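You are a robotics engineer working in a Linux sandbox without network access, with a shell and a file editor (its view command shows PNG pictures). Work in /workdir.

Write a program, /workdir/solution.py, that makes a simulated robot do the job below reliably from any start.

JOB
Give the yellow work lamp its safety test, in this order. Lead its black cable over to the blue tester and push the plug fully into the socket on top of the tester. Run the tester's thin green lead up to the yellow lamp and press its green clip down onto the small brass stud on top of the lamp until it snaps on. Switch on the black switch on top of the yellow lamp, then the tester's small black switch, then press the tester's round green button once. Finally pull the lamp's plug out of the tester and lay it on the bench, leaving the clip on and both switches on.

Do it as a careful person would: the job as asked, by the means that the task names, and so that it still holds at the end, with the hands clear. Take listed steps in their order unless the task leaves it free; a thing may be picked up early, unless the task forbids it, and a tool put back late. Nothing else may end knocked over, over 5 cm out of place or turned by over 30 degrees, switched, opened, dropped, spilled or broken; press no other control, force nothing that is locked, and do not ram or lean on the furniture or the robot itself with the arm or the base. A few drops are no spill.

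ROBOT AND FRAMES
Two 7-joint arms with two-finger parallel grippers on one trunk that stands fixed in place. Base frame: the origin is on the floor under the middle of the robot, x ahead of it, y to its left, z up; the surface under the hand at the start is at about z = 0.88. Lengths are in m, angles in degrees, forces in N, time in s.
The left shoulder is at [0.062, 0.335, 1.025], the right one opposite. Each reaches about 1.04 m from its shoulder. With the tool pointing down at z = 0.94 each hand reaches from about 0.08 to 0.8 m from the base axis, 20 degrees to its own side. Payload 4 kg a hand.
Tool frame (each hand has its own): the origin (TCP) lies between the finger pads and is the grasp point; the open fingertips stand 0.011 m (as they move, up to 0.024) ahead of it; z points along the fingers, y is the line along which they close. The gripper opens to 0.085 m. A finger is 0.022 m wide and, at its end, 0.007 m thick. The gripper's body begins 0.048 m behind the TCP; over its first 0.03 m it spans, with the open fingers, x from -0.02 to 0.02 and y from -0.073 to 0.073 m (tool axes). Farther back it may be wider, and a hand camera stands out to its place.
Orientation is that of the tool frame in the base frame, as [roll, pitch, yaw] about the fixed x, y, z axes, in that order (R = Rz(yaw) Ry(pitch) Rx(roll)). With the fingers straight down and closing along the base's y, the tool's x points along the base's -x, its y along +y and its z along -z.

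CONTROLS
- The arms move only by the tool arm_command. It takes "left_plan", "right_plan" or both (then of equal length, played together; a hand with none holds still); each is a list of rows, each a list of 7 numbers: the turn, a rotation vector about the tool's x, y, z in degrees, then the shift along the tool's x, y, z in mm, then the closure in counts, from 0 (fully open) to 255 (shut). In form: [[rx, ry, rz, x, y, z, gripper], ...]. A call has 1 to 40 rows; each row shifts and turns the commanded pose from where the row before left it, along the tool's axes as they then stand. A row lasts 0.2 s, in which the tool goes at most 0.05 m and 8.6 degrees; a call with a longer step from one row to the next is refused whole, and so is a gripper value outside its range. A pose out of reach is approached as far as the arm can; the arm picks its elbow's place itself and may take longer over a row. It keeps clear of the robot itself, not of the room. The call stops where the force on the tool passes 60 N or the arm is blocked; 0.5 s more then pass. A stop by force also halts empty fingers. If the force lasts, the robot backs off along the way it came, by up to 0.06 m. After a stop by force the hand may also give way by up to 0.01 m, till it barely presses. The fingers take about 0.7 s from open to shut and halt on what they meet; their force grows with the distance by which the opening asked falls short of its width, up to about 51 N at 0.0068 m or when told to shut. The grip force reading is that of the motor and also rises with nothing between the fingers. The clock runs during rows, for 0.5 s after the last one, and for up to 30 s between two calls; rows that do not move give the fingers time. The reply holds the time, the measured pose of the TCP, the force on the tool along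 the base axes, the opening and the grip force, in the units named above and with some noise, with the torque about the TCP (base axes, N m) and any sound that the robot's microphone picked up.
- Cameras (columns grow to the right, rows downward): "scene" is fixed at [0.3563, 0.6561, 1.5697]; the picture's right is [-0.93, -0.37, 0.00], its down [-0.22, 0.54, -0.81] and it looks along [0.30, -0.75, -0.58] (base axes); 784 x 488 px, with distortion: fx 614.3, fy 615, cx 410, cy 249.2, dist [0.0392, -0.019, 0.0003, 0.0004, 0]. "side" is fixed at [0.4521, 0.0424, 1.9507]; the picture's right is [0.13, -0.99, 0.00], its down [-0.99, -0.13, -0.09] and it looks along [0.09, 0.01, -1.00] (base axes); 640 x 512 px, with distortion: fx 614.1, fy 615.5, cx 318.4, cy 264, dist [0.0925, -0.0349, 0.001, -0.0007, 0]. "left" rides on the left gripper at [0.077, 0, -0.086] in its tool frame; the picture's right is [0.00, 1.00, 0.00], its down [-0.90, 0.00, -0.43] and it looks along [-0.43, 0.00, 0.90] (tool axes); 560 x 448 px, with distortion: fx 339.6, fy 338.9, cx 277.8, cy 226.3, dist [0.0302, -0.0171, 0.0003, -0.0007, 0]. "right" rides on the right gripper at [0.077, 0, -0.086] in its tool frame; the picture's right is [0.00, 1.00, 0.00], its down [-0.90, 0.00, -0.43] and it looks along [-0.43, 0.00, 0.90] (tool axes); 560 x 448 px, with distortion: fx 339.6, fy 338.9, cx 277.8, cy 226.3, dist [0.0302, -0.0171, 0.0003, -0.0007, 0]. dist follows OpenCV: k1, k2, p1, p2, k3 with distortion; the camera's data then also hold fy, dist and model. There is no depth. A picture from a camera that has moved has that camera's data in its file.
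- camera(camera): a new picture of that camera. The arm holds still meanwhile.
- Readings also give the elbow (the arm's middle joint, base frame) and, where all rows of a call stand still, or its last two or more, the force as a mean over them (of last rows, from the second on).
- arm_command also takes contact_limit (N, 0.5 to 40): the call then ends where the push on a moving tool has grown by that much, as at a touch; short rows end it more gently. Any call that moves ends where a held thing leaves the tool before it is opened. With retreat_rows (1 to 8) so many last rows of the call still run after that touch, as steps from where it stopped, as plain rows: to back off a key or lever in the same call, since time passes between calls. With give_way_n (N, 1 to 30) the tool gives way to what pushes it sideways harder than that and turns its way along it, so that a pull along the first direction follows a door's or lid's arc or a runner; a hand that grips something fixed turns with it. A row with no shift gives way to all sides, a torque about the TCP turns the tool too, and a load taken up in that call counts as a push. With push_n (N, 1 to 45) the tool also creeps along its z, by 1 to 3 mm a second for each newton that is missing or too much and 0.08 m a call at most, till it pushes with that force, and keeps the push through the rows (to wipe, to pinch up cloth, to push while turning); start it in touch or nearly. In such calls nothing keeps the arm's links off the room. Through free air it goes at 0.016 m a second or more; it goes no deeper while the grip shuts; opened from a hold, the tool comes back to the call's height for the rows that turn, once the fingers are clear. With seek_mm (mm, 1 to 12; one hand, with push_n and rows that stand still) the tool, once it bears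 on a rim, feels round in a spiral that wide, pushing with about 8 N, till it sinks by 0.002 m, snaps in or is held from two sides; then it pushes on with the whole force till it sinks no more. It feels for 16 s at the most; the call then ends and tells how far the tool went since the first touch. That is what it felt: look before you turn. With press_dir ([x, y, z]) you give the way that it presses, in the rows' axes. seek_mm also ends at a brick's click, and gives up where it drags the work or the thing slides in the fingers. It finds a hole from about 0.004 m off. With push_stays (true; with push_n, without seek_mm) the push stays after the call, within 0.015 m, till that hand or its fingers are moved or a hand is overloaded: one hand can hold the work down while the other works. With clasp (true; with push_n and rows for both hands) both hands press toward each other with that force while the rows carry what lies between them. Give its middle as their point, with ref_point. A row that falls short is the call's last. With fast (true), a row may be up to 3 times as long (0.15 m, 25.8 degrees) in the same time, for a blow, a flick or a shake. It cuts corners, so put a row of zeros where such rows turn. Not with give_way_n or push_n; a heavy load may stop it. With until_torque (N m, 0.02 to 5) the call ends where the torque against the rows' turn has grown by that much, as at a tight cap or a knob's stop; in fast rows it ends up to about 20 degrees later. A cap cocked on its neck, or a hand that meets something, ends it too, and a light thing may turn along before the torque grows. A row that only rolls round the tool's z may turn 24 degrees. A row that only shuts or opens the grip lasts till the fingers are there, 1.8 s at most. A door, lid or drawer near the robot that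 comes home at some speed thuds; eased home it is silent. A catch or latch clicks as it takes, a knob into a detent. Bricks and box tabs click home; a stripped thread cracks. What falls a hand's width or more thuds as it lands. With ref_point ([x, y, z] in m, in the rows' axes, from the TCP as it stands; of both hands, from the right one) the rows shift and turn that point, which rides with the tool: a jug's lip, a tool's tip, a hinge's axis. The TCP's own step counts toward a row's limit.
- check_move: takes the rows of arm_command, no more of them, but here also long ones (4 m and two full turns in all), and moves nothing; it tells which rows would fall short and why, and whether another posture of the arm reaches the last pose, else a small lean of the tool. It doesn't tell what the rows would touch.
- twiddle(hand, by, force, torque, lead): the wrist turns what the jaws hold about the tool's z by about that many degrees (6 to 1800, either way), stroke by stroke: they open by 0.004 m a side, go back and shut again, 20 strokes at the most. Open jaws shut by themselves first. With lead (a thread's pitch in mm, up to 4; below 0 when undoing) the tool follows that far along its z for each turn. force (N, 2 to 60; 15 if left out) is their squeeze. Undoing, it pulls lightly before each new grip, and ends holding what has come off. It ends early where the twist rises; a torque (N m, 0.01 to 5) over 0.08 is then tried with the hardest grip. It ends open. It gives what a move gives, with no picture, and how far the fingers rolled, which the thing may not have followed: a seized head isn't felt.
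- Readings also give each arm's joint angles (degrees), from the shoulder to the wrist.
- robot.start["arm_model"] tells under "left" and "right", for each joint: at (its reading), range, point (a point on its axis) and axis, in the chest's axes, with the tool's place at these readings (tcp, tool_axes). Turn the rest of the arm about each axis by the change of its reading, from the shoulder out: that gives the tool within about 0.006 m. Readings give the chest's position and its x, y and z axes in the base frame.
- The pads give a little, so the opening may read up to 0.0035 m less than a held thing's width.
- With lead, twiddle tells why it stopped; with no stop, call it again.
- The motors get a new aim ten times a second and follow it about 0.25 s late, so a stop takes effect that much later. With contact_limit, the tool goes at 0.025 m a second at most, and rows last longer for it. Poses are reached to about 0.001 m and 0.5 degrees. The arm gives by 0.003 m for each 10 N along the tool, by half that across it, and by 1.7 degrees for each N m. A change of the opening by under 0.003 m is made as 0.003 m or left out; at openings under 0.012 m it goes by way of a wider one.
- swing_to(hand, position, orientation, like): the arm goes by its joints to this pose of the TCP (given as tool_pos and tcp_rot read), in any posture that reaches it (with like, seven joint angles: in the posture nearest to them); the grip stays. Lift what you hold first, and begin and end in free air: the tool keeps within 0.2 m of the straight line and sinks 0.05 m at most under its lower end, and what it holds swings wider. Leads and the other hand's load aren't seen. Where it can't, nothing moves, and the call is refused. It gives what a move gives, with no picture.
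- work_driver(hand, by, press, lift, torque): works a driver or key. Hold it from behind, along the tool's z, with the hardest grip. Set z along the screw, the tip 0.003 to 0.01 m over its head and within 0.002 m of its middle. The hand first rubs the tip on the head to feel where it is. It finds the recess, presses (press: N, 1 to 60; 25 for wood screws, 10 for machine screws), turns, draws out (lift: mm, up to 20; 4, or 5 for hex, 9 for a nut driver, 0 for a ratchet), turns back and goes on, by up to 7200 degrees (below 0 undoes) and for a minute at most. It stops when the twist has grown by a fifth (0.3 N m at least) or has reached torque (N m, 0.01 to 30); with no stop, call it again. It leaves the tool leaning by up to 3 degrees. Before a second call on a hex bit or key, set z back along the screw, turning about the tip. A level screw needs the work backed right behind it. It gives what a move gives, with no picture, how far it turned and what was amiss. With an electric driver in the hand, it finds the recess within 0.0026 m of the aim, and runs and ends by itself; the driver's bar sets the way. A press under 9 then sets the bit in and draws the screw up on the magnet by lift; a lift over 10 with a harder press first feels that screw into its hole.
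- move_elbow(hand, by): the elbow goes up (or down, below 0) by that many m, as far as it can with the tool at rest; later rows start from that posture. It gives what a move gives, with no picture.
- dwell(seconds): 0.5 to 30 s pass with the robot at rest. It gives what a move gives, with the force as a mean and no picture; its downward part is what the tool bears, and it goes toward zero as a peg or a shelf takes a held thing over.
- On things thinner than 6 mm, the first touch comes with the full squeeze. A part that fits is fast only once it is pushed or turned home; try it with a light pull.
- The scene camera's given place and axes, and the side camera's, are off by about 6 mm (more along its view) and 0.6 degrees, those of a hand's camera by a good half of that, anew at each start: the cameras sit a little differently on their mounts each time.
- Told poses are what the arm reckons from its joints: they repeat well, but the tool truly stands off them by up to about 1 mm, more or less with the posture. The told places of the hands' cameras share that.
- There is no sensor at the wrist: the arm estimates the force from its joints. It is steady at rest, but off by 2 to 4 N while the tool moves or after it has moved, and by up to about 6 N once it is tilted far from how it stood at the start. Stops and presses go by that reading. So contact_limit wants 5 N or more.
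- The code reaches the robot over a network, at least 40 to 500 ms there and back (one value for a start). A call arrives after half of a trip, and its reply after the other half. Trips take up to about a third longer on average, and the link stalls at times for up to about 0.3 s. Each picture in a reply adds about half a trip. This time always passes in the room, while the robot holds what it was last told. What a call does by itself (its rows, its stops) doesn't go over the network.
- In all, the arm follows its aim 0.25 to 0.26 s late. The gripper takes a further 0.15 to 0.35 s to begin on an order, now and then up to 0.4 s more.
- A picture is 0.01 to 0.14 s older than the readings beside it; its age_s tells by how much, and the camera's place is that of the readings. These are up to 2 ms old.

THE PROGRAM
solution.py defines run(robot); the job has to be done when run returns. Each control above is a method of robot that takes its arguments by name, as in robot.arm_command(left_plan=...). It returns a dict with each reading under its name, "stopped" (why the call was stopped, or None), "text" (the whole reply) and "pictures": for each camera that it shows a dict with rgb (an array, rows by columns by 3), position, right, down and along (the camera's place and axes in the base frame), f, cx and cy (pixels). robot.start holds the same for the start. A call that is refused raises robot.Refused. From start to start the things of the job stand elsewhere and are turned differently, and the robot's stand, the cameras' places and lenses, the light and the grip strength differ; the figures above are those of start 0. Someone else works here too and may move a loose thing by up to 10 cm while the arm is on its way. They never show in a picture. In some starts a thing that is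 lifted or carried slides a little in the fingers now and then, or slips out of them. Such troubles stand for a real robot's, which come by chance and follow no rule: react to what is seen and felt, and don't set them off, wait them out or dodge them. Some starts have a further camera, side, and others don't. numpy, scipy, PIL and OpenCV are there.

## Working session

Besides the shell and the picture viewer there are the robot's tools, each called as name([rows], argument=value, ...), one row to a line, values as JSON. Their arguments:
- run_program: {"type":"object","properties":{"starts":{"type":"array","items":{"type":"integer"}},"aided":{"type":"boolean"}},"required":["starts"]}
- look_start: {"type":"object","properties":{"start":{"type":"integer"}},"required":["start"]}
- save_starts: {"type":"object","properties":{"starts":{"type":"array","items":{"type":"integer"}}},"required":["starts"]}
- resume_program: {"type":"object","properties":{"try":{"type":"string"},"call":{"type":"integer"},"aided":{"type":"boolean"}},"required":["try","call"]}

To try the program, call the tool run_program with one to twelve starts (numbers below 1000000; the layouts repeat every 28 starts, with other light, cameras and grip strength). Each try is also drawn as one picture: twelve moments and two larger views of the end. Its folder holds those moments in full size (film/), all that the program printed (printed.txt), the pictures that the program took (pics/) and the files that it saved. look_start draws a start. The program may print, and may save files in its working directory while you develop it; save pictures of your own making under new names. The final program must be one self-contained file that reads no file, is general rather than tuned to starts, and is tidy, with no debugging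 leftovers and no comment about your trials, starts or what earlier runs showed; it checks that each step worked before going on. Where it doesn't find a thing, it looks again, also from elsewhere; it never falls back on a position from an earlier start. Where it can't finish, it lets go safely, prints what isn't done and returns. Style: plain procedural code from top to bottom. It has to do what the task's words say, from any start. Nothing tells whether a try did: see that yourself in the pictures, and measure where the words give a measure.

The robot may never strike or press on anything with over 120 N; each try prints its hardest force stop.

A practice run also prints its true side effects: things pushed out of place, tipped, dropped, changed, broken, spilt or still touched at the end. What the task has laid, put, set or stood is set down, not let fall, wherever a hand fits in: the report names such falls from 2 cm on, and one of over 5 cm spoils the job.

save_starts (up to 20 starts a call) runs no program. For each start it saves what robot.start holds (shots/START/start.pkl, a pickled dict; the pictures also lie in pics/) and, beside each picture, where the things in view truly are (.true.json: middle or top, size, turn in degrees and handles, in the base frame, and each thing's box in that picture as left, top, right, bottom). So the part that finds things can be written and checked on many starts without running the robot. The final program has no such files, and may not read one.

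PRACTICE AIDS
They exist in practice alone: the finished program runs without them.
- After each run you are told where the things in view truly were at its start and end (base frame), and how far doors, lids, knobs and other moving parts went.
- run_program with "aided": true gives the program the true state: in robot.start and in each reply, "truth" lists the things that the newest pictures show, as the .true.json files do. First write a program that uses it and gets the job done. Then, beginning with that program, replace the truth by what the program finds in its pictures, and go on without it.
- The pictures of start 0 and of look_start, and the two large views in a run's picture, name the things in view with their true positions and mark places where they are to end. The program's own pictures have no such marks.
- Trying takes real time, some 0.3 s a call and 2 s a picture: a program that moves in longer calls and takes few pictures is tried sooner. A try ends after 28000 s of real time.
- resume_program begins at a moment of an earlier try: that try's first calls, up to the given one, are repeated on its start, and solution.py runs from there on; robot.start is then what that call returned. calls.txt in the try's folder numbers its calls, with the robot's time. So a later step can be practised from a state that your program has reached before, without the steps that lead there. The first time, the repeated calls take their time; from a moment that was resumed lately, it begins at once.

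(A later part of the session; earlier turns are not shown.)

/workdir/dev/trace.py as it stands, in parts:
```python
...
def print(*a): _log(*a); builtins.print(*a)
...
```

```bash
cd /workdir; d=$(ls -d runs/061*495*); ls $d | head; wc -l $d/calls.txt; head -c 1500 $d/calls.txt; echo; cat /tmp/span.py; sed -n 150,323p dev/parts/70_carry.py
```

```text
calls.txt
film
film.png
pics
printed.txt
solution.py
396 runs/061_start495/calls.txt
1 7.9 s swing_to
2 9.4 s arm_command
3 18.3 s swing_to
4 18.6 s camera
5 18.9 s camera
6 22.3 s arm_command
7 22.5 s camera
8 22.9 s camera
9 26.2 s arm_command
10 26.4 s camera
11 26.8 s camera
12 28.9 s arm_command
13 29.1 s camera
14 29.6 s camera
15 31.4 s arm_command
16 31.7 s camera
17 32.0 s camera
18 33.7 s arm_command
19 40.9 s arm_command
20 42.4 s move_elbow
21 42.7 s camera
22 46.2 s arm_command
23 48.6 s move_elbow
24 48.9 s camera
25 54.4 s arm_command
26 57.4 s arm_command
27 59.0 s arm_command
28 59.3 s camera
29 61.4 s arm_command
30 63.1 s arm_command
31 65.5 s arm_command
32 67.3 s arm_command
33 69.7 s arm_command
34 71.0 s arm_command
35 73.0 s arm_command
36 74.8 s arm_command
37 76.5 s arm_command
38 76.8 s camera
39 79.7 s arm_command
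40 79.9 s camera
41 85.6 s arm_command
42 90.4 s arm_command
43 92.1 s arm_command
44 92.3 s camera
45 94.6 s arm_command
46 96.1 s arm_command
47 98.7 s arm_command
48 100.7 s arm_command
49 102.6 s arm_command
50 105.5 s arm_command
51 116.5 s arm_command
52 118.3 s move_elbow
53 121.1 s arm_command
54 122.5 s arm_command
55 124.6 s arm_command
56 126.3 s arm_command
57 131.0 s arm_command
58 133.0 s swing_to
59 135.9 s swing_to
60 136.2 s camera
61 136.5 s camera
62 139.9 s arm_command
63 140.2 s camera
64 140.5 s camera
65 143.8 s arm_command
66 144.0 s camera
67 144.4 s camera
68 146.5 s arm_command
69 146.8 s camera
70 147.1 s camera
71 149.0 s arm_command
72 149.2 s camera
73 149.7 s camera
74 151.3 s arm_command
7
import sys,glob,os
from PIL import Image, ImageDraw
out=sys.argv[1]; cells=[]
for spec in sys.argv[2:]:
    run,a,b=spec.split(':'); d='runs/'+run
    cams=[l.split() for l in open(d+'/calls.txt') if l[0].isdigit() and l.split()[3]=='camera']
    pics=[p for p in sorted(glob.glob(d+'/pics/*.png')) if not os.path.basename(p).startswith('000')]
    sel=[(float(c[1]),p) for c,p in zip(cams,pics) if float(a)<=float(c[1])<=float(b)]
    surveys=[t for t,p in sel if 'scene' in p]
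    cells+=[(run[-3:],t,p) for t,p in sel if 'scene' in p or not any(0<=t-s<16 for s in surveys)]
W,H,C=200,160,8
sheet=Image.new('RGB',(W*C,H*-(-len(cells)//C)))
for i,(r,t,p) in enumerate(cells):
    im=Image.open(p).convert('RGB').resize((W,H),Image.LANCZOS); D=ImageDraw.Draw(im); D.rectangle((0,0,92,12),fill=0); D.text((2,0),f'{r} {t:.0f}s {os.path.basename(p)[4:-4]}',fill=(0,255,255))
    sheet.paste(im,(i%C*W,i//C*H))
sheet.save(out); print(len(cells))
    windings = known["winding"] + np.array([[sweep_round_lamp(start, end)] for end in ends]) - spins
    return (np.maximum(np.abs(windings) - 130, 0) / 37) ** 2 + (np.maximum(np.abs(spins) - 180, 0) / 60) ** 2


def cable_in_jaws(pose, width):
    """A cost for the cable that the fingers would meet on their way to this pose, and more if it runs across them."""
    x, y, z = placed(inverse(pose), known["cable"]).T
    near = (np.abs(x) < 0.025) & (np.abs(y) < width / 2 + 0.009) & (z > -0.1) & (z < 0.026)
    if near.sum() < 5:
        return 0.0
    course = np.linalg.eigh(np.cov(x[near], y[near]))[1][:, -1]
    return math.sqrt(np.clip((0.016 - np.abs(x[near])) / 0.008, 0, 1).sum()) * (0.3 + course[0] ** 2)


def cost_of_picking(hand, name, poses, width):
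    """A cost for gripping a thing at these tool poses; the socket takes a pull that needs the wrist near the body."""
    costs = cost_of_working(hand, name, poses, width + SPARE)
    for index in np.flatnonzero(np.isfinite(costs)):
        costs[index] += cable_in_jaws(poses[index], width + SPARE)
    for tried_hand, tried in known["tried"]:
        alike = (distance_between(poses, tried) < 0.02) * np.clip(1.5 - turn_between(poses, tried) / 22, 0, 2)
        costs += alike * (2.5 if tried_hand == hand else 0.5)
    if name == "plug" and plug_in_socket():
        wrists = backed(poses, WRIST_TO_TCP)[:, :2, 3]
        costs += ((np.linalg.norm(wrists - shoulder(hand)[:2], axis=1) - 0.44) / 0.04) ** 2
    return costs


def plan_carry(name, goals):
    """Ways to take a thing to one of the goals or else to a better place on the bench, the best first.

    Each is a hand, the tool's pose in the thing's frame and the width held.
    """
    plans, halts = [], stopovers(name, goals)
    for hand, (width, choices) in itertools.product(HANDS, grips_for(name).items()):
        grips = np.array([grip for grip, _ in choices])
        costs = cost_of_picking(hand, name, known[name] @ grips, width) + [cost for _, cost in choices]
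        usable, onward = np.argsort(costs)[:np.isfinite(costs).sum()], np.full(len(grips), np.inf)
        for ends, some in (([] if width in MAKESHIFT else goals, usable[:150]), (halts, usable[:16])):
            if ends and len(some):
                placing = cost_of_placing(hand, name, turned_from(known[name], ends), grips[some], width)
                placing += cost_of_coiling(hand, name, ends, grips[some])
                onward[some] = np.minimum(onward[some], placing.min(axis=0))
        plans += [(cost, hand, grip, width) for cost, grip in zip(costs + onward, grips) if np.isfinite(cost)]
    return [plan[1:] for plan in sorted(plans, key=lambda plan: plan[0])]


def best_goal(hand, name, goals):
    """The goal that suits the way in which the hand holds the thing, or None."""
    grip = inverse(known["hold"])[None]
    costs = cost_of_placing(hand, name, turned_from(held_pose(hand), goals), grip, known["grip width"])
    costs += cost_of_coiling(hand, name, goals, grip)
    return goals[np.argmin(costs)][0] if np.isfinite(costs.min()) else None


def cost_of_going_on(name, poses, goals):
    """For each of these poses on the bench, a cost for the best way to take the thing from there to a goal."""
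    best = np.full(len(poses), 80.0)
    for hand, (width, choices) in itertools.product(HANDS, grips_for(name).items()):
        if width not in MAKESHIFT:
            grips = np.array([grip for grip, _ in choices])
            costs = cost_of_placing(hand, name, goals, grips, width).min(axis=0) + [cost for _, cost in choices]
            for index in np.argsort(costs)[:min(14, np.isfinite(costs).sum())]:
                best = np.minimum(best, costs[index] + cost_of_working(hand, name, poses @ grips[index], width + SPARE))
    return best


def bench_goals(name, onward):
    """Poses on free parts of the bench round the tester, each with a cost that includes the way to any onward goals.

    The plug stands on its pins or lies on its side, best between tester and wall. The clip stands or lies as it did,
    on the robot's side, where its lead does not cross the black cable.
    """
    if name == "plug":
        stances = [(turn((0, 1, 0), roll), PLUG_HALF[0], 0 if onward else 8) for roll in (-90, 90)]
        stances.append((np.eye(3), 0.031, 0))
        spots = [(x, y, 8 * math.hypot(x - 0.16, y - 0.15) + 25 * max(0, -x))
                 for x in (-0.16, -0.05, 0.04, 0.15, 0.2) for y in (0.11, 0.17, 0.23, 0.29)]
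    else:
        stances = [(last_pose(name)[:3, :3], resting_height(last_pose(name)), 0)]
        spots = [(x, y, 15 * math.hypot(x + 0.13, y - 0.3))
                 for x in (-0.17, -0.13, -0.08) for y in (0.1, 0.18, 0.27, 0.32, 0.38)]
    poses, costs = [], []
    for (x, y, spot_cost), (stance, height, cost) in itertools.product(spots, stances):
        spot = placed(known["tester"], (x, y, height))
        room = room_at(spot, obstacles(("bench", name)))
        cost += spot_cost + 20 * max(0, 0.08 - room)
        for yaw in range(0, 360, 45) if room > 0.045 else ():
            poses.append(frame(turn(UP, yaw) @ stance, spot))
            costs.append(cost + (name == "plug") * (wrapped(yaw - 135) / 120) ** 2)
    if onward and poses:
        costs = costs + 0.4 * cost_of_going_on(name, np.array(poses), onward)
    return list(zip(poses, costs))


def stopovers(name, goals):
    """The poses on the bench, dearer by the new grip that they take, and the more so the more there have been."""
    surcharge = (20 if name == "plug" else 35) + 5 * known["laid down"].count(name)
    return [(pose, cost + surcharge) for pose, cost in bench_goals(name, goals)]


def holds(hand):
    """Whether the jaws are shut on the thing last gripped."""
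    return known["holder"] == hand and opening(hand) > 0.6 * known["grip width"]


def let_go(hand, width):
    """Opens the fingers and draws them back."""
    known["holder"] = None
    set_fingers(hand, width)
    forget_strain(hand)
    move(hand, backed(aim(hand), 0.02), shifted(backed(aim(hand), 0.045), 0.015 * UP), pace=0.015)


def spread_cable(hand, name, pose, width):
    """Opens shut fingers just short of the thing, which pushes strands of cable out of their way to this pose."""
    tips = np.array([(x, y, tip_reach(0)) for x in np.linspace(-0.011, 0.011, 7) for y in (-0.007, 0.007)])
    stops = [backed(pose, back) for back in np.arange(0.055, 0.0, -0.001)]
    free = list(itertools.takewhile(lambda stop: room_at(placed(stop, tips), boxes_of(name)).min() > 0.001, stops))
    if free:
        move(hand, free[-1], pace=0.005, contact_limit=6)
    set_fingers(hand, width + SPARE)


def close_on(hand, name, grip, width):
    """From just above the thing, places it once more and grips it; tells whether it is held well enough.

    With the cable caught too, the grip is not firm; that will do to move a plug out of a place where grips failed.
    """
    view, in_socket = take_picture(hand), name == "plug" and plug_in_socket()
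    if width != LEAD and not (in_socket and socket_is_filled([view])):
        pose, share = fit([view], SHAPES[name], known[name], (0.002, 0.002, 0.001, 1, 1, 2), (14, 8, 5, 3, 2))
        if share < 0.3:
            return False
        sunk = BENCH_Z + resting_height(pose) - pose[2, 3] if name == "clip" else 0.0
        known[name] = shifted(pose, max(sunk, 0.0) * UP)
    pose, way = known[name] @ grip, [backed(known[name] @ grip, 0.035)]
    if opening(hand) < width:
        spread_cable(hand, name, pose, width)
        way = []
    if not move(hand, *way, pose, pace=0.005, contact_limit=12) or off_aim(hand, 0.003):
        let_go(hand, width + SPARE)
        return False
    set_fingers(hand, 0)
    excess = opening(hand) - width
    fits = abs(excess) < (0.0017 if name == "plug" else 0.0021)
    may_be_loose = width in (NECK, PINS) or name == "plug" and not in_socket and known["tried"]
    if not (fits or may_be_loose and -0.004 < excess < 0.012):
        let_go(hand, width + SPARE)
        return False
    firm = fits and width not in MAKESHIFT
    known.update({"holder": hand, "hold": inverse(grip), "held": name, "firm": firm, "grip width": opening(hand)})
    known["taken from"] = known.pop(name)
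    return True


def nudge(name):
    """Pushes a thing that lies too awkwardly for any grip toward more room, with shut fingertips."""
    middle = np.r_[known[name][:2, 3], max(known[name][2, 3] - 0.008, BENCH_Z + 0.012)]
    hand, strokes, costs = nearer_hand(middle), [], []
    for way, heading, tilt in itertools.product(range(0, 360, 30), range(-90, 91, 30), (0, 20, 40)):
        touch = backed(tool_pose(middle, heading, tilt), tip_reach(0))
        strokes.append([shifted(touch, along * level(way)) for along in (-0.045, 0.0, 0.04)])
        room = room_at(middle + 0.07 * level(way), obstacles(("bench", name)))
        costs.append(100 * max(0, 0.1 - room) + level(way)[0] + known["random"].uniform())
    park(other_hand(hand))
    for poses, leave_out in zip(np.swapaxes(strokes, 0, 1), ((), (name,), (name,))):
        costs = costs + awkwardness(hand, poses, 0.0, None, leave_out) / 3
    stroke = strokes[np.argmin(costs)]
    if np.isfinite(costs.min()) and shut_empty(hand) and travel(hand, backed(stroke[0], 0.05)):
        move(hand, *stroke, pace=0.005, contact_limit=10)
        move(hand, backed(aim(hand), 0.05), pace=0.015)
```

```bash
cd /workdir; sed -n 1,96p dev/parts/80_steps.py; sed -n 393,520p dev/parts/70_carry.py
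```

```text
# ---------------------------------------------------------------- the steps of the test

def push_plug_home(hand):
    """Pushes the held plug down into the socket, feeling for the holes if its pins stand on the face."""
    listen()
    move(hand, shifted(aim(hand), -(above_home(held_pose(hand)) + 0.002) * UP), pace=0.002, contact_limit=8)
    if above_home(held_pose(hand)) > 0.0135:
        press(hand, 15, seek_mm=6)
    press(hand, 25)
    if above_home(held_pose(hand)) > 0.0135 and not heard("snap"):
        return False
    press_till_snap(hand, (45,))
    known["plug"] = held_pose(hand)
    let_go(hand, known["grip width"] + 0.016)
    return True


def bring_in_low(hand, goal):
    """Brings the plug low over the socket from the lamp's side, so that the socket wipes the cable from under it."""
    side, load = known["tester"][:3, 1], load_of("plug", known["hold"])
    for aside, above in ((0.11, 0.012), (0.09, 0.025), (0.06, 0.035)):
        beside = shifted(goal, aside * side + above * UP)
        if awkwardness(hand, (beside @ inverse(known["hold"]))[None], opening(hand), load)[0] < 20:
            break
    if carry(hand, "plug", beside):
        check_hold(hand, "plug", [take_picture(hand)])
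        way = [shifted(goal, away * side + 0.026 * UP) @ inverse(known["hold"]) for away in (0.7 * aside, 0)]
        clear = np.isfinite(trace(hand, [way], opening(hand), load_of("plug", known["hold"]))[0])
        if clear and move(hand, *way, pace=0.01, contact_limit=15):
            return holds(hand)
    return holds(hand) and carry(hand, "plug", shifted(goal, 0.042 * UP))


def insert_plug(hand):
    """Takes the held plug to the socket, lines it up with the help of the other hand's camera and pushes it in."""
    goal = best_goal(hand, "plug", socket_goals() + stopovers("plug", socket_goals())) if known["firm"] else None
    if lift(hand):
        lead_round_lamp(hand, socket_goals()[0][0])
    if goal is None or on_bench(goal):
        return False
    lead_over_lever(hand, goal)
    if not (holds(hand) and bring_in_low(hand, goal)):
        return False
    for aside in (0.0, 0.0, 0.004, -0.004):
        check_hold_from_aside(hand, "plug")
        above = shifted(goal, 0.024 * UP + aside * np.cross(measured(hand)[:3, 1], UP))
        if not (settle_at(hand, above @ inverse(known["hold"])) and holds(hand)):
            return False
        if push_plug_home(hand):
            return True
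        move(hand, shifted(aim(hand), 0.03 * UP), pace=0.01)
    return False


def look_at_plug():
    """Checks on the plug in the socket with both hands' cameras, from where they are, or else looks for it."""
    views = [take_picture(hand) for hand in HANDS]
    measure_winding(views)
    if heard("snap") and socket_is_filled(views):
        return True
    pose, share = fit(views, SHAPES["plug"], known["plug"], (0.003, 0.003, 0.006, 4, 4, 4), (16, 10, 6, 3, 2))
    if share < 0.3:
        return socket_is_filled(views) or find_loose("plug")
    known["plug"] = pose
    return True


def hover_over(top, leave_out):
    """Brings shut fingertips over a point; gives the hand and the pose in which they touch it."""
    poses = np.array([backed(tool_pose(top, heading, tilt), tip_reach(0))
                      for heading in range(-90, 91, 15) for tilt in (0, 10, 20)])
    choices = []
    for hand in HANDS:
        costs = awkwardness(hand, poses, 0.0, None, leave_out + ("other arm",))
        costs += distance_between(poses, aim(hand)) + turn_between(poses, aim(hand)) / 200
        costs += angle_between(poses[:, :3, 2], -UP) / 20 + (angle_between(poses[:, :3, 0], (1, 0, 0)) / 90) ** 2
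        choices += [(cost, hand, pose) for cost, pose in zip(costs, poses) if np.isfinite(cost)]
    for _, hand, pose in sorted(choices, key=lambda choice: choice[0])[:4]:
        park(other_hand(hand))
        if shut_empty(hand) and travel(hand, shifted(pose, 0.05 * UP)):
            return hand, pose
    return None, None


def press_on_plug():
    """Presses a plug that stands in the socket down with the fingertips."""
    hand, touch = hover_over(placed(known["plug"], PLUG_HALF * UP), ("plug", "socket"))
    if hand:
        move(hand, shifted(touch, 0.01 * UP), pace=0.015)
        move(hand, shifted(touch, -0.02 * UP), pace=0.003, contact_limit=10)
        press_till_snap(hand, (25, 45))
        move(hand, shifted(aim(hand), 0.07 * UP), pace=0.02)


def carry_over(hand, name, goals):
    """Takes the held thing just over the best of the goals that there is a way to; gives that goal, or None."""
    for _ in range(4):
        goal = best_goal(hand, name, goals) if goals and holds(hand) else None
        if goal is None or carry(hand, name, shifted(goal, 0.02 * UP)):
            return goal
        goals = [(pose, cost) for pose, cost in goals
                 if distance_between(pose, goal) > 0.01 or turn_between(pose, goal) > 50]
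    return None


def carry_by(hand, spots, goal):
    """Takes the plug on its way to goal to the best of these spots, if it can; leaning forward adds to its reach."""
    here = held_pose(hand)
    poses = np.array([frame(turn((0, 1, 0), -lean) @ pose[:3, :3], spot)
                      for pose in between(here, goal, np.linspace(0, 1, 5)) for lean in (0, 15, 30) for spot in spots])
    costs = awkwardness(hand, poses @ inverse(known["hold"]), opening(hand), load_of("plug", known["hold"]))
    costs += 5 * poses[:, 2, 3] + turn_between(poses, here) / 200
    if holds(hand) and np.isfinite(costs.min()):
        carry(hand, "plug", poses[np.argmin(costs)])


def lead_round_lamp(hand, goal):
    """Where the lamp is in the way, takes the plug low past it, and on the wall's side well round it."""
    lamp, here = known["lamp"], held_pose(hand)
    start, sweep = bearing((here - lamp)[:3, 3]), sweep_round_lamp(here, goal)
    shares = (0.5, 0.85) if level(start + sweep / 2)[0] > 0 else (0.5,)
    for share in shares if abs(sweep) >= 110 else ():
        carry_by(hand, [lamp[:3, 3] + reach * level(start + share * sweep) + rise * UP
                        for reach in (0.11, 0.14, 0.17) for rise in (0.09, 0.13, 0.18)], goal)


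def lead_over_lever(hand, goal):
    """From the robot's side the plug goes high round the tester's lever, which its cable would otherwise pull over."""
    if (inverse(known["tester"]) @ held_pose(hand))[0, 3] < TESTER_PIVOT[0]:
        for x in (-0.1, 0.05):
            carry_by(hand, [placed(known["tester"], (x, y, z)) for y in (0.23, 0.19) for z in (0.16, 0.2)], goal)


def lay_down(hand, name, onward=()):
    """Sets the held thing down on the bench, handy for any onward goals, or failing that right below, and lets go."""
    if holds(hand):
        carry_over(hand, name, bench_goals(name, onward))
    if holds(hand):
        move(hand, shifted(aim(hand), (BENCH_Z + 0.005 - held_pose(hand)[2, 3]) * UP), pace=0.003, contact_limit=6)
    if holds(hand):
        known[name] = held_pose(hand)
        known["laid down"].append(name)
    let_go(hand, known["grip width"] + SPARE)
    travel(hand, shifted(backed(aim(hand), 0.03), 0.03 * UP), pace=0.02)


def put_away(hand, name, goals):
    """After a try that failed: lays down what is still held, handy for the next try, and looks over the bench anew."""
    lay_down(hand, name, goals)
    survey()
```

```bash
cd /workdir; python3 /tmp/span.py /tmp/a.png 061_start495:0:830; python3 /tmp/span.py /tmp/b.png 061_start496:0:760; cat dev/trace.py | head -60; ls dev/x_*
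```

```text
48
52


# ---- development tracing
import warnings; warnings.simplefilter("ignore")
import pickle, time as _time, builtins, traceback
_LINES = []
def _log(*a): _LINES.append(" ".join(map(str, a)))
def print(*a): _log(*a); builtins.print(*a)
LOG = {"views": [], "depth": 0}
def _short(x):
    if isinstance(x, np.ndarray) and x.shape == (4, 4):
        return f"[{np.round(x[:3, 3] * 1000, 1).tolist()} {np.round(Rotation.from_matrix(x[:3, :3]).as_euler('xyz', degrees=True), 1).tolist()}]"
    if isinstance(x, np.ndarray): return str(np.round(x, 3).tolist()) if x.size < 7 else f"arr{x.shape}"
    if isinstance(x, dict): return f"v{x.get('id')}" if 'rgb' in x else 'dict'
    if isinstance(x, (list, tuple)): return "(" + ",".join(_short(y) for y in x[:3]) + (f"..{len(x)})" if len(x) > 3 else ")")
    if isinstance(x, float): return f"{x:.3f}"
    return 'fn' if callable(x) else str(x)
def _say(*a): _log(f"{known['reading']['time_s']:6.1f}", "  " * LOG["depth"], *a)
def _wrap(name, enter=True):
    f = globals()[name]
    def g(*a, **k):
        if enter: _say(name, *[_short(x) for x in a]); LOG["depth"] += 1
        t = _time.process_time()
        try: r = f(*a, **k)
        finally:
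            if enter: LOG["depth"] -= 1
        if not (name == 'fit' and LOG.get('quiet')):
            _say(name, *([] if enter else [_short(x) for x in a if not (isinstance(x, tuple) and len(x) in (3, 6))][:3]), "->", _short(r), *([f"cpu {_time.process_time() - t:.1f}"] if _time.process_time() - t > 0.5 else []))
        return r
    globals()[name] = g
_pose_in = pose_in
def pose_in(*a):
    LOG['quiet'] = True
    try: return _pose_in(*a)
    finally: LOG['quiet'] = False
for _n in "shut_empty nudge spread_cable bring_in_low check_hold swing_elbow_in close_on still_on still_off check_switches lead_over_lever carry_by pull_plug map_cable survey find_tester find_lamp find_loose check_lamp take_hold lay_down insert_plug push_plug_home snap_clip push_lever look_at_switch turn_lever lead_round_lamp set_switch run_test press_on_plug put_away unplug".split(): _wrap(_n)
for _n in "best_find fit pose_in likely_places plan_carry best_goal lever_is_over socket_is_filled clip_is_on stud_evidence cable_near travel settle_at".split(): _wrap(_n, False)
_mw = measure_winding
def measure_winding(views):
    _mw(views); _say('WINDING', round(known['winding']))
_move = move
def move(hand, *poses, **k):
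    q = joints(hand)[None]; a = arm_chain(hand, q)[0][0]
    if len(poses) == 3 and 'contact_limit' not in k:
        for p in poses:
            for g in between(a, p, np.arange(1, 16) / 15): q = step_joints(hand, q, g[None], 3)
            a = p
    r = _move(hand, *poses, **k)
    if len(poses) == 3 and 'contact_limit' not in k:
        e = np.linalg.norm(arm_chain(hand, q)[1][0, 3] - arm_chain(hand, joints(hand)[None])[1][0, 3])
        if e > 0.03: _say('ELBOW OFF', round(e, 3), 'predicted', np.round(q[0]).astype(int).tolist())
    return r
_display = display
def display(hand):
    d = _display(hand); _say('display', round(float(d @ LOG.get('d', d)), 2)); LOG['d'] = d; return d
class _Spy:
    def __init__(self, robot): self.r = robot; self.Refused = robot.Refused; self.start = robot.start; self.n = 0
    def __getattr__(self, name):
        def call(**k):
            self.n += 1
dev/x_base.py
dev/x_collect.py
dev/x_drop.py
dev/x_dump.py
dev/x_early.py
dev/x_exp.py
dev/x_film.py
dev/x_limit.py
dev/x_mech.py
dev/x_plug.py
dev/x_pull.py
dev/x_push.py
dev/x_see.py
dev/x_state.py
dev/x_sw.py
dev/x_tog.py
```

View /tmp/a.png

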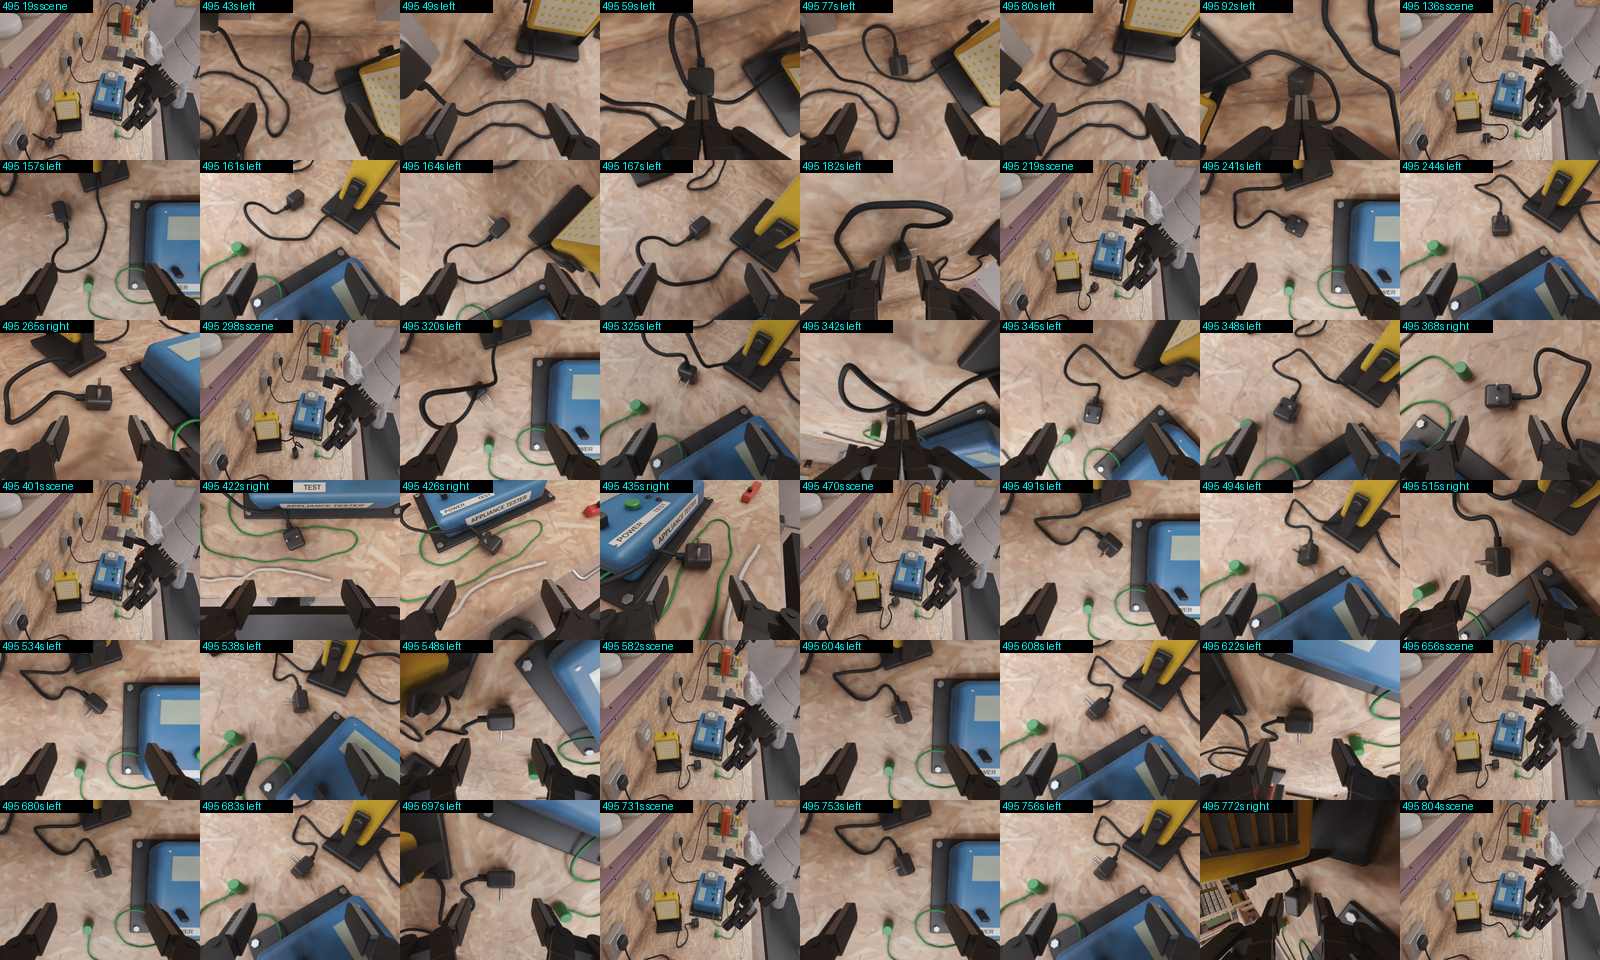

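View /tmp/b.png

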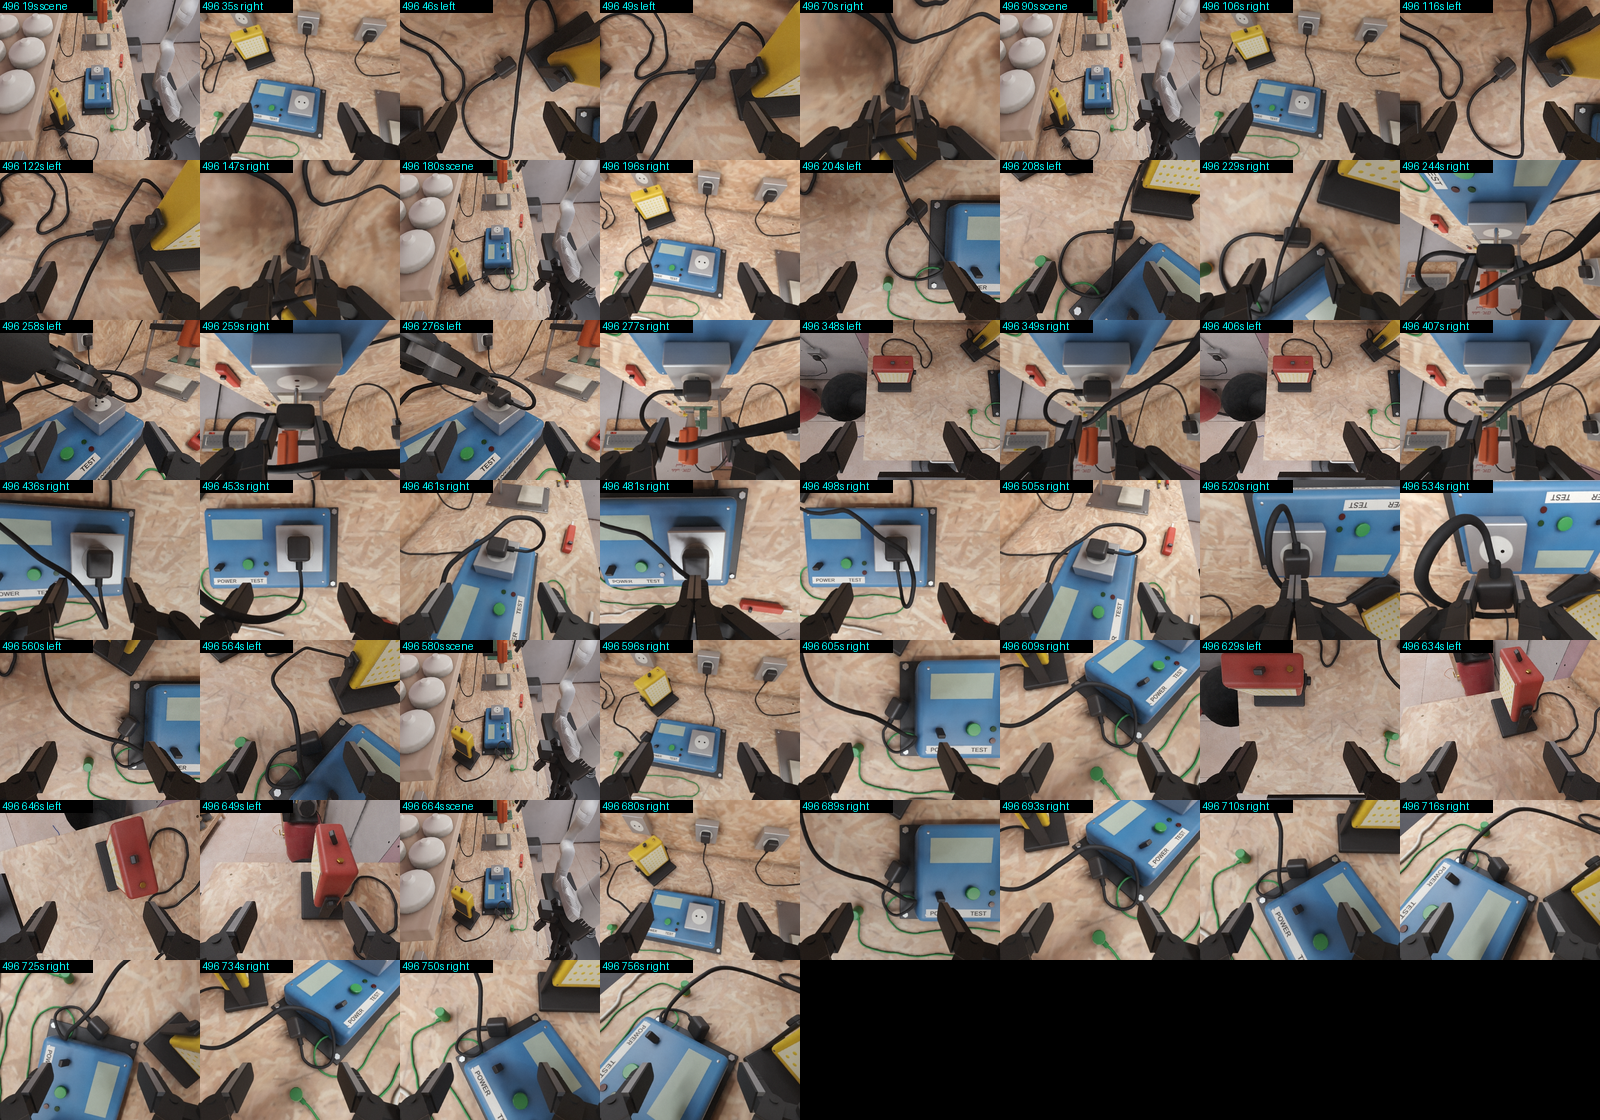

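```bash
cd /workdir; cat > /tmp/pick.py <<'E'
import sys,glob,os,json
from PIL import Image, ImageDraw
run=sys.argv[1]; ts=[float(x) for x in sys.argv[2:]]
d='runs/'+run
cams=[l.split() for l in open(d+'/calls.txt') if l[0].isdigit() and l.split()[3]=='camera']
pics=[p for p in sorted(glob.glob(d+'/pics/*.png')) if not os.path.basename(p).startswith('000')]
sheet=Image.new('RGB',(560*3,448*-(-len(ts)//3)))
for i,t in enumerate(ts):
    k=min(range(len(cams)),key=lambda j:abs(float(cams[j][1])-t))
    im=Image.open(pics[k]).convert('RGB').resize((560,448)); print(cams[k],pics[k])
    ImageDraw.Draw(im).text((2,2),f'{cams[k][1]} s',fill=(0,255,255)); sheet.paste(im,(i%3*560,i//3*448))
sheet.save('/tmp/a.png')
E
python3 /tmp/pick.py 061_start496 258 276 277.2 349 461 505; awk '$2>255 && $2<540' runs/061_start496/calls.txt | tr '\n' ';'; grep -n "def socket_goals" -A14 dev/parts/*.py; grep -n "def press_till_snap" -A14 dev/parts/*.py;  grep -n "def press(" -A16 dev/parts/*.py; grep -n "def above_home" -A8 dev/parts/*.py; grep -n "def plug_in_socket" -A8 dev/parts/*.py; grep -n "def heard" -B8 -A6 dev/parts/*.py
```

```text
['112', '258.1', 's', 'camera'] runs/061_start496/pics/139_left.png
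['122', '276.2', 's', 'camera'] runs/061_start496/pics/150_left.png
['123', '276.8', 's', 'camera'] runs/061_start496/pics/151_right.png
['152', '348.9', 's', 'camera'] runs/061_start496/pics/184_right.png
['202', '460.6', 's', 'camera'] runs/061_start496/pics/239_right.png
['223', '505.2', 's', 'camera'] runs/061_start496/pics/262_right.png
110 255.7 s arm_command;111 257.7 s move_elbow;112 258.1 s camera;113 258.7 s camera;114 260.2 s arm_command;115 263.3 s arm_command;116 265.6 s arm_command;117 267.9 s arm_command;118 270.1 s arm_command;119 272.0 s arm_command;120 273.7 s arm_command;121 275.8 s arm_command;122 276.2 s camera;123 276.8 s camera;124 283.4 s arm_command;125 286.1 s move_elbow;126 288.8 s swing_to;127 291.4 s arm_command;128 293.1 s arm_command;129 296.5 s arm_command;130 298.0 s arm_command;131 301.1 s arm_command;132 302.8 s arm_command;133 306.2 s arm_command;134 307.7 s arm_command;135 310.9 s arm_command;136 312.6 s arm_command;137 315.7 s arm_command;138 317.6 s arm_command;139 320.8 s arm_command;140 322.5 s arm_command;141 325.5 s arm_command;142 327.2 s arm_command;143 330.6 s arm_command;144 332.1 s arm_command;145 335.3 s arm_command;146 336.8 s arm_command;147 340.1 s arm_command;148 341.6 s arm_command;149 344.8 s arm_command;150 346.2 s arm_command;151 348.3 s camera;152 348.9 s camera;153 351.3 s arm_command;154 352.8 s arm_command;155 355.8 s arm_command;156 357.5 s arm_command;157 360.7 s arm_command;158 362.2 s arm_command;159 365.3 s arm_command;160 366.7 s arm_command;161 369.7 s arm_command;162 371.4 s arm_command;163 374.6 s arm_command;164 376.3 s arm_command;165 379.8 s arm_command;166 381.2 s arm_command;167 384.4 s arm_command;168 386.1 s arm_command;169 389.5 s arm_command;170 390.9 s arm_command;171 394.2 s arm_command;172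 395.7 s arm_command;173 398.9 s arm_command;174 400.4 s arm_command;175 403.2 s arm_command;176 404.7 s arm_command;177 406.5 s camera;178 407.1 s camera;179 411.0 s arm_command;180 412.5 s arm_command;181 415.9 s arm_command;182 417.6 s arm_command;183 420.8 s arm_command;184 422.2 s arm_command;185 428.0 s arm_command;186 429.9 s swing_to;187 431.8 s swing_to;188 433.6 s swing_to;189 435.4 s swing_to;190 435.8 s camera;191 439.4 s arm_command;192 441.6 s arm_command;193 443.5 s arm_command;194 445.0 s arm_command;195 447.1 s arm_command;196 449.3 s arm_command;197 451.2 s arm_command;198 452.6 s move_elbow;199 453.0 s camera;200 457.9 s arm_command;201 460.2 s move_elbow;202 460.6 s camera;203 465.7 s arm_command;204 469.9 s arm_command;205 471.8 s swing_to;206 473.8 s swing_to;207 475.5 s swing_to;208 477.3 s swing_to;209 479.1 s swing_to;210 480.2 s swing_to;211 480.6 s camera;212 483.1 s arm_command;213 485.0 s arm_command;214 487.3 s arm_command;215 488.4 s arm_command;216 490.5 s arm_command;217 492.9 s arm_command;218 494.8 s arm_command;219 497.3 s move_elbow;220 497.7 s camera;221 502.7 s arm_command;222 504.8 s move_elbow;223 505.2 s camera;224 510.0 s arm_command;225 518.1 s arm_command;226 519.9 s swing_to;227 520.3 s camera;228 522.8 s arm_command;229 524.4 s arm_command;230 526.7 s arm_command;231 529.1 s arm_command;232 532.0 s arm_command;233 533.9 s arm_command;234 534.3 s camera;dev/parts/60_find.py:260:def socket_goals():
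dev/parts/60_find.py-261-    """The plug's two poses in the socket, each with a cost; its cable had better leave toward the wall."""
dev/parts/60_find.py-262-    return [(known["tester"] @ frame(turn(UP, yaw), PLUG_HOME), cost) for yaw, cost in ((90, 0), (-90, 4))]
dev/parts/60_find.py-263-
dev/parts/60_find.py-264-
dev/parts/60_find.py-265-def above_home(pose):
dev/parts/60_find.py-266-    return pose[2, 3] - placed(known["tester"], PLUG_HOME)[2]
dev/parts/60_find.py-267-
dev/parts/60_find.py-268-
dev/parts/60_find.py-269-def seated(pose):
dev/parts/60_find.py-270-    """The plug's pose when it is home, the same way round as this one."""
dev/parts/60_find.py-271-    return min((goal for goal, _ in socket_goals()), key=lambda goal: turn_between(goal, pose))
dev/parts/60_find.py-272-
dev/parts/60_find.py-273-
dev/parts/60_find.py-274-def on_bench(plug):
dev/parts/40_motion.py:139:def press_till_snap(hand, pushes):
dev/parts/40_motion.py-140-    """Presses harder and harder till something snaps in, then eases off; tells whether it did."""
dev/parts/40_motion.py-141-    for push in pushes:
dev/parts/40_motion.py-142-        if not heard("snap"):
dev/parts/40_motion.py-143-            press(hand, push)
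dev/parts/40_motion.py-144-    if not heard("snap") and force(hand)[2] > 38:
dev/parts/40_motion.py-145-        send(hand, [np.r_[0, 0, 0, -aim(hand)[2, :3]]] * 5 + [np.zeros(6)] * 2)
dev/parts/40_motion.py-146-    press(hand, 2, rows=5)
dev/parts/40_motion.py-147-    return heard("snap")
dev/parts/40_motion.py-148-
dev/parts/40_motion.py-149-
dev/parts/40_motion.py-150-def raise_elbow(hand):
dev/parts/40_motion.py-151-    ideal = arm_chain(hand, elbow_up(hand, aim(hand)[None]))[1][0, 3]
dev/parts/40_motion.py-152-    elbow = np.array(known["reading"][f"{hand}_elbow"])
dev/parts/40_motion.py-153-    if np.linalg.norm(ideal - elbow) > 0.06 and ideal[2] - elbow[2] > 0.005:
dev/parts/40_motion.py:133:def press(hand, push, rows=7, **options):
dev/parts/40_motion.py-134-    """Pushes straight down with this force."""
dev/parts/40_motion.py-135-    down = -aim(hand)[2, :3]
dev/parts/40_motion.py-136-    send(hand, [np.zeros(6)] * rows, push_n=push, press_dir=down.tolist(), **options)
dev/parts/40_motion.py-137-
dev/parts/40_motion.py-138-
dev/parts/40_motion.py-139-def press_till_snap(hand, pushes):
dev/parts/40_motion.py-140-    """Presses harder and harder till something snaps in, then eases off; tells whether it did."""
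dev/parts/40_motion.py-141-    for push in pushes:
dev/parts/40_motion.py-142-        if not heard("snap"):
dev/parts/40_motion.py-143-            press(hand, push)
dev/parts/40_motion.py-144-    if not heard("snap") and force(hand)[2] > 38:
dev/parts/40_motion.py-145-        send(hand, [np.r_[0, 0, 0, -aim(hand)[2, :3]]] * 5 + [np.zeros(6)] * 2)
dev/parts/40_motion.py-146-    press(hand, 2, rows=5)
dev/parts/40_motion.py-147-    return heard("snap")
dev/parts/40_motion.py-148-
dev/parts/40_motion.py-149-
dev/parts/60_find.py:265:def above_home(pose):
dev/parts/60_find.py-266-    return pose[2, 3] - placed(known["tester"], PLUG_HOME)[2]
dev/parts/60_find.py-267-
dev/parts/60_find.py-268-
dev/parts/60_find.py-269-def seated(pose):
dev/parts/60_find.py-270-    """The plug's pose when it is home, the same way round as this one."""
dev/parts/60_find.py-271-    return min((goal for goal, _ in socket_goals()), key=lambda goal: turn_between(goal, pose))
dev/parts/60_find.py-272-
dev/parts/60_find.py-273-
dev/parts/60_find.py:278:def plug_in_socket():
dev/parts/60_find.py-279-    """Whether the plug, as last seen, stands with its pins in the socket."""
dev/parts/60_find.py-280-    plug = known.get("plug")
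dev/parts/60_find.py-281-    return plug is not None and distance_between(plug, seated(plug)) < 0.017 and turn_between(plug, seated(plug)) < 25
dev/parts/60_find.py-282-
dev/parts/60_find.py-283-
dev/parts/60_find.py-284-def socket_is_filled(views):
dev/parts/60_find.py-285-    """Whether it is black where the top of a seated plug would be; that holds also with the cable lying across."""
dev/parts/60_find.py-286-    top = placed(known["tester"], PLUG_HOME + PLUG_HALF * UP)
dev/parts/40_motion.py-41-        known["reading"] = reply
dev/parts/40_motion.py-42-    return reply
dev/parts/40_motion.py-43-
dev/parts/40_motion.py-44-
dev/parts/40_motion.py-45-def listen():
dev/parts/40_motion.py-46-    known["listening from"] = len(known["sounds"])
dev/parts/40_motion.py-47-
dev/parts/40_motion.py-48-
dev/parts/40_motion.py:49:def heard(sound):
dev/parts/40_motion.py-50-    """Whether there was such a sound since listening began."""
dev/parts/40_motion.py-51-    return any(sound in line for line in known["sounds"][known["listening from"]:])
dev/parts/40_motion.py-52-
dev/parts/40_motion.py-53-
dev/parts/40_motion.py-54-def plan_of(hand, rows):
dev/parts/40_motion.py-55-    return {f"{hand}_plan": [[float(value) for value in row] + [known["closure"][hand]] for row in rows]}
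```

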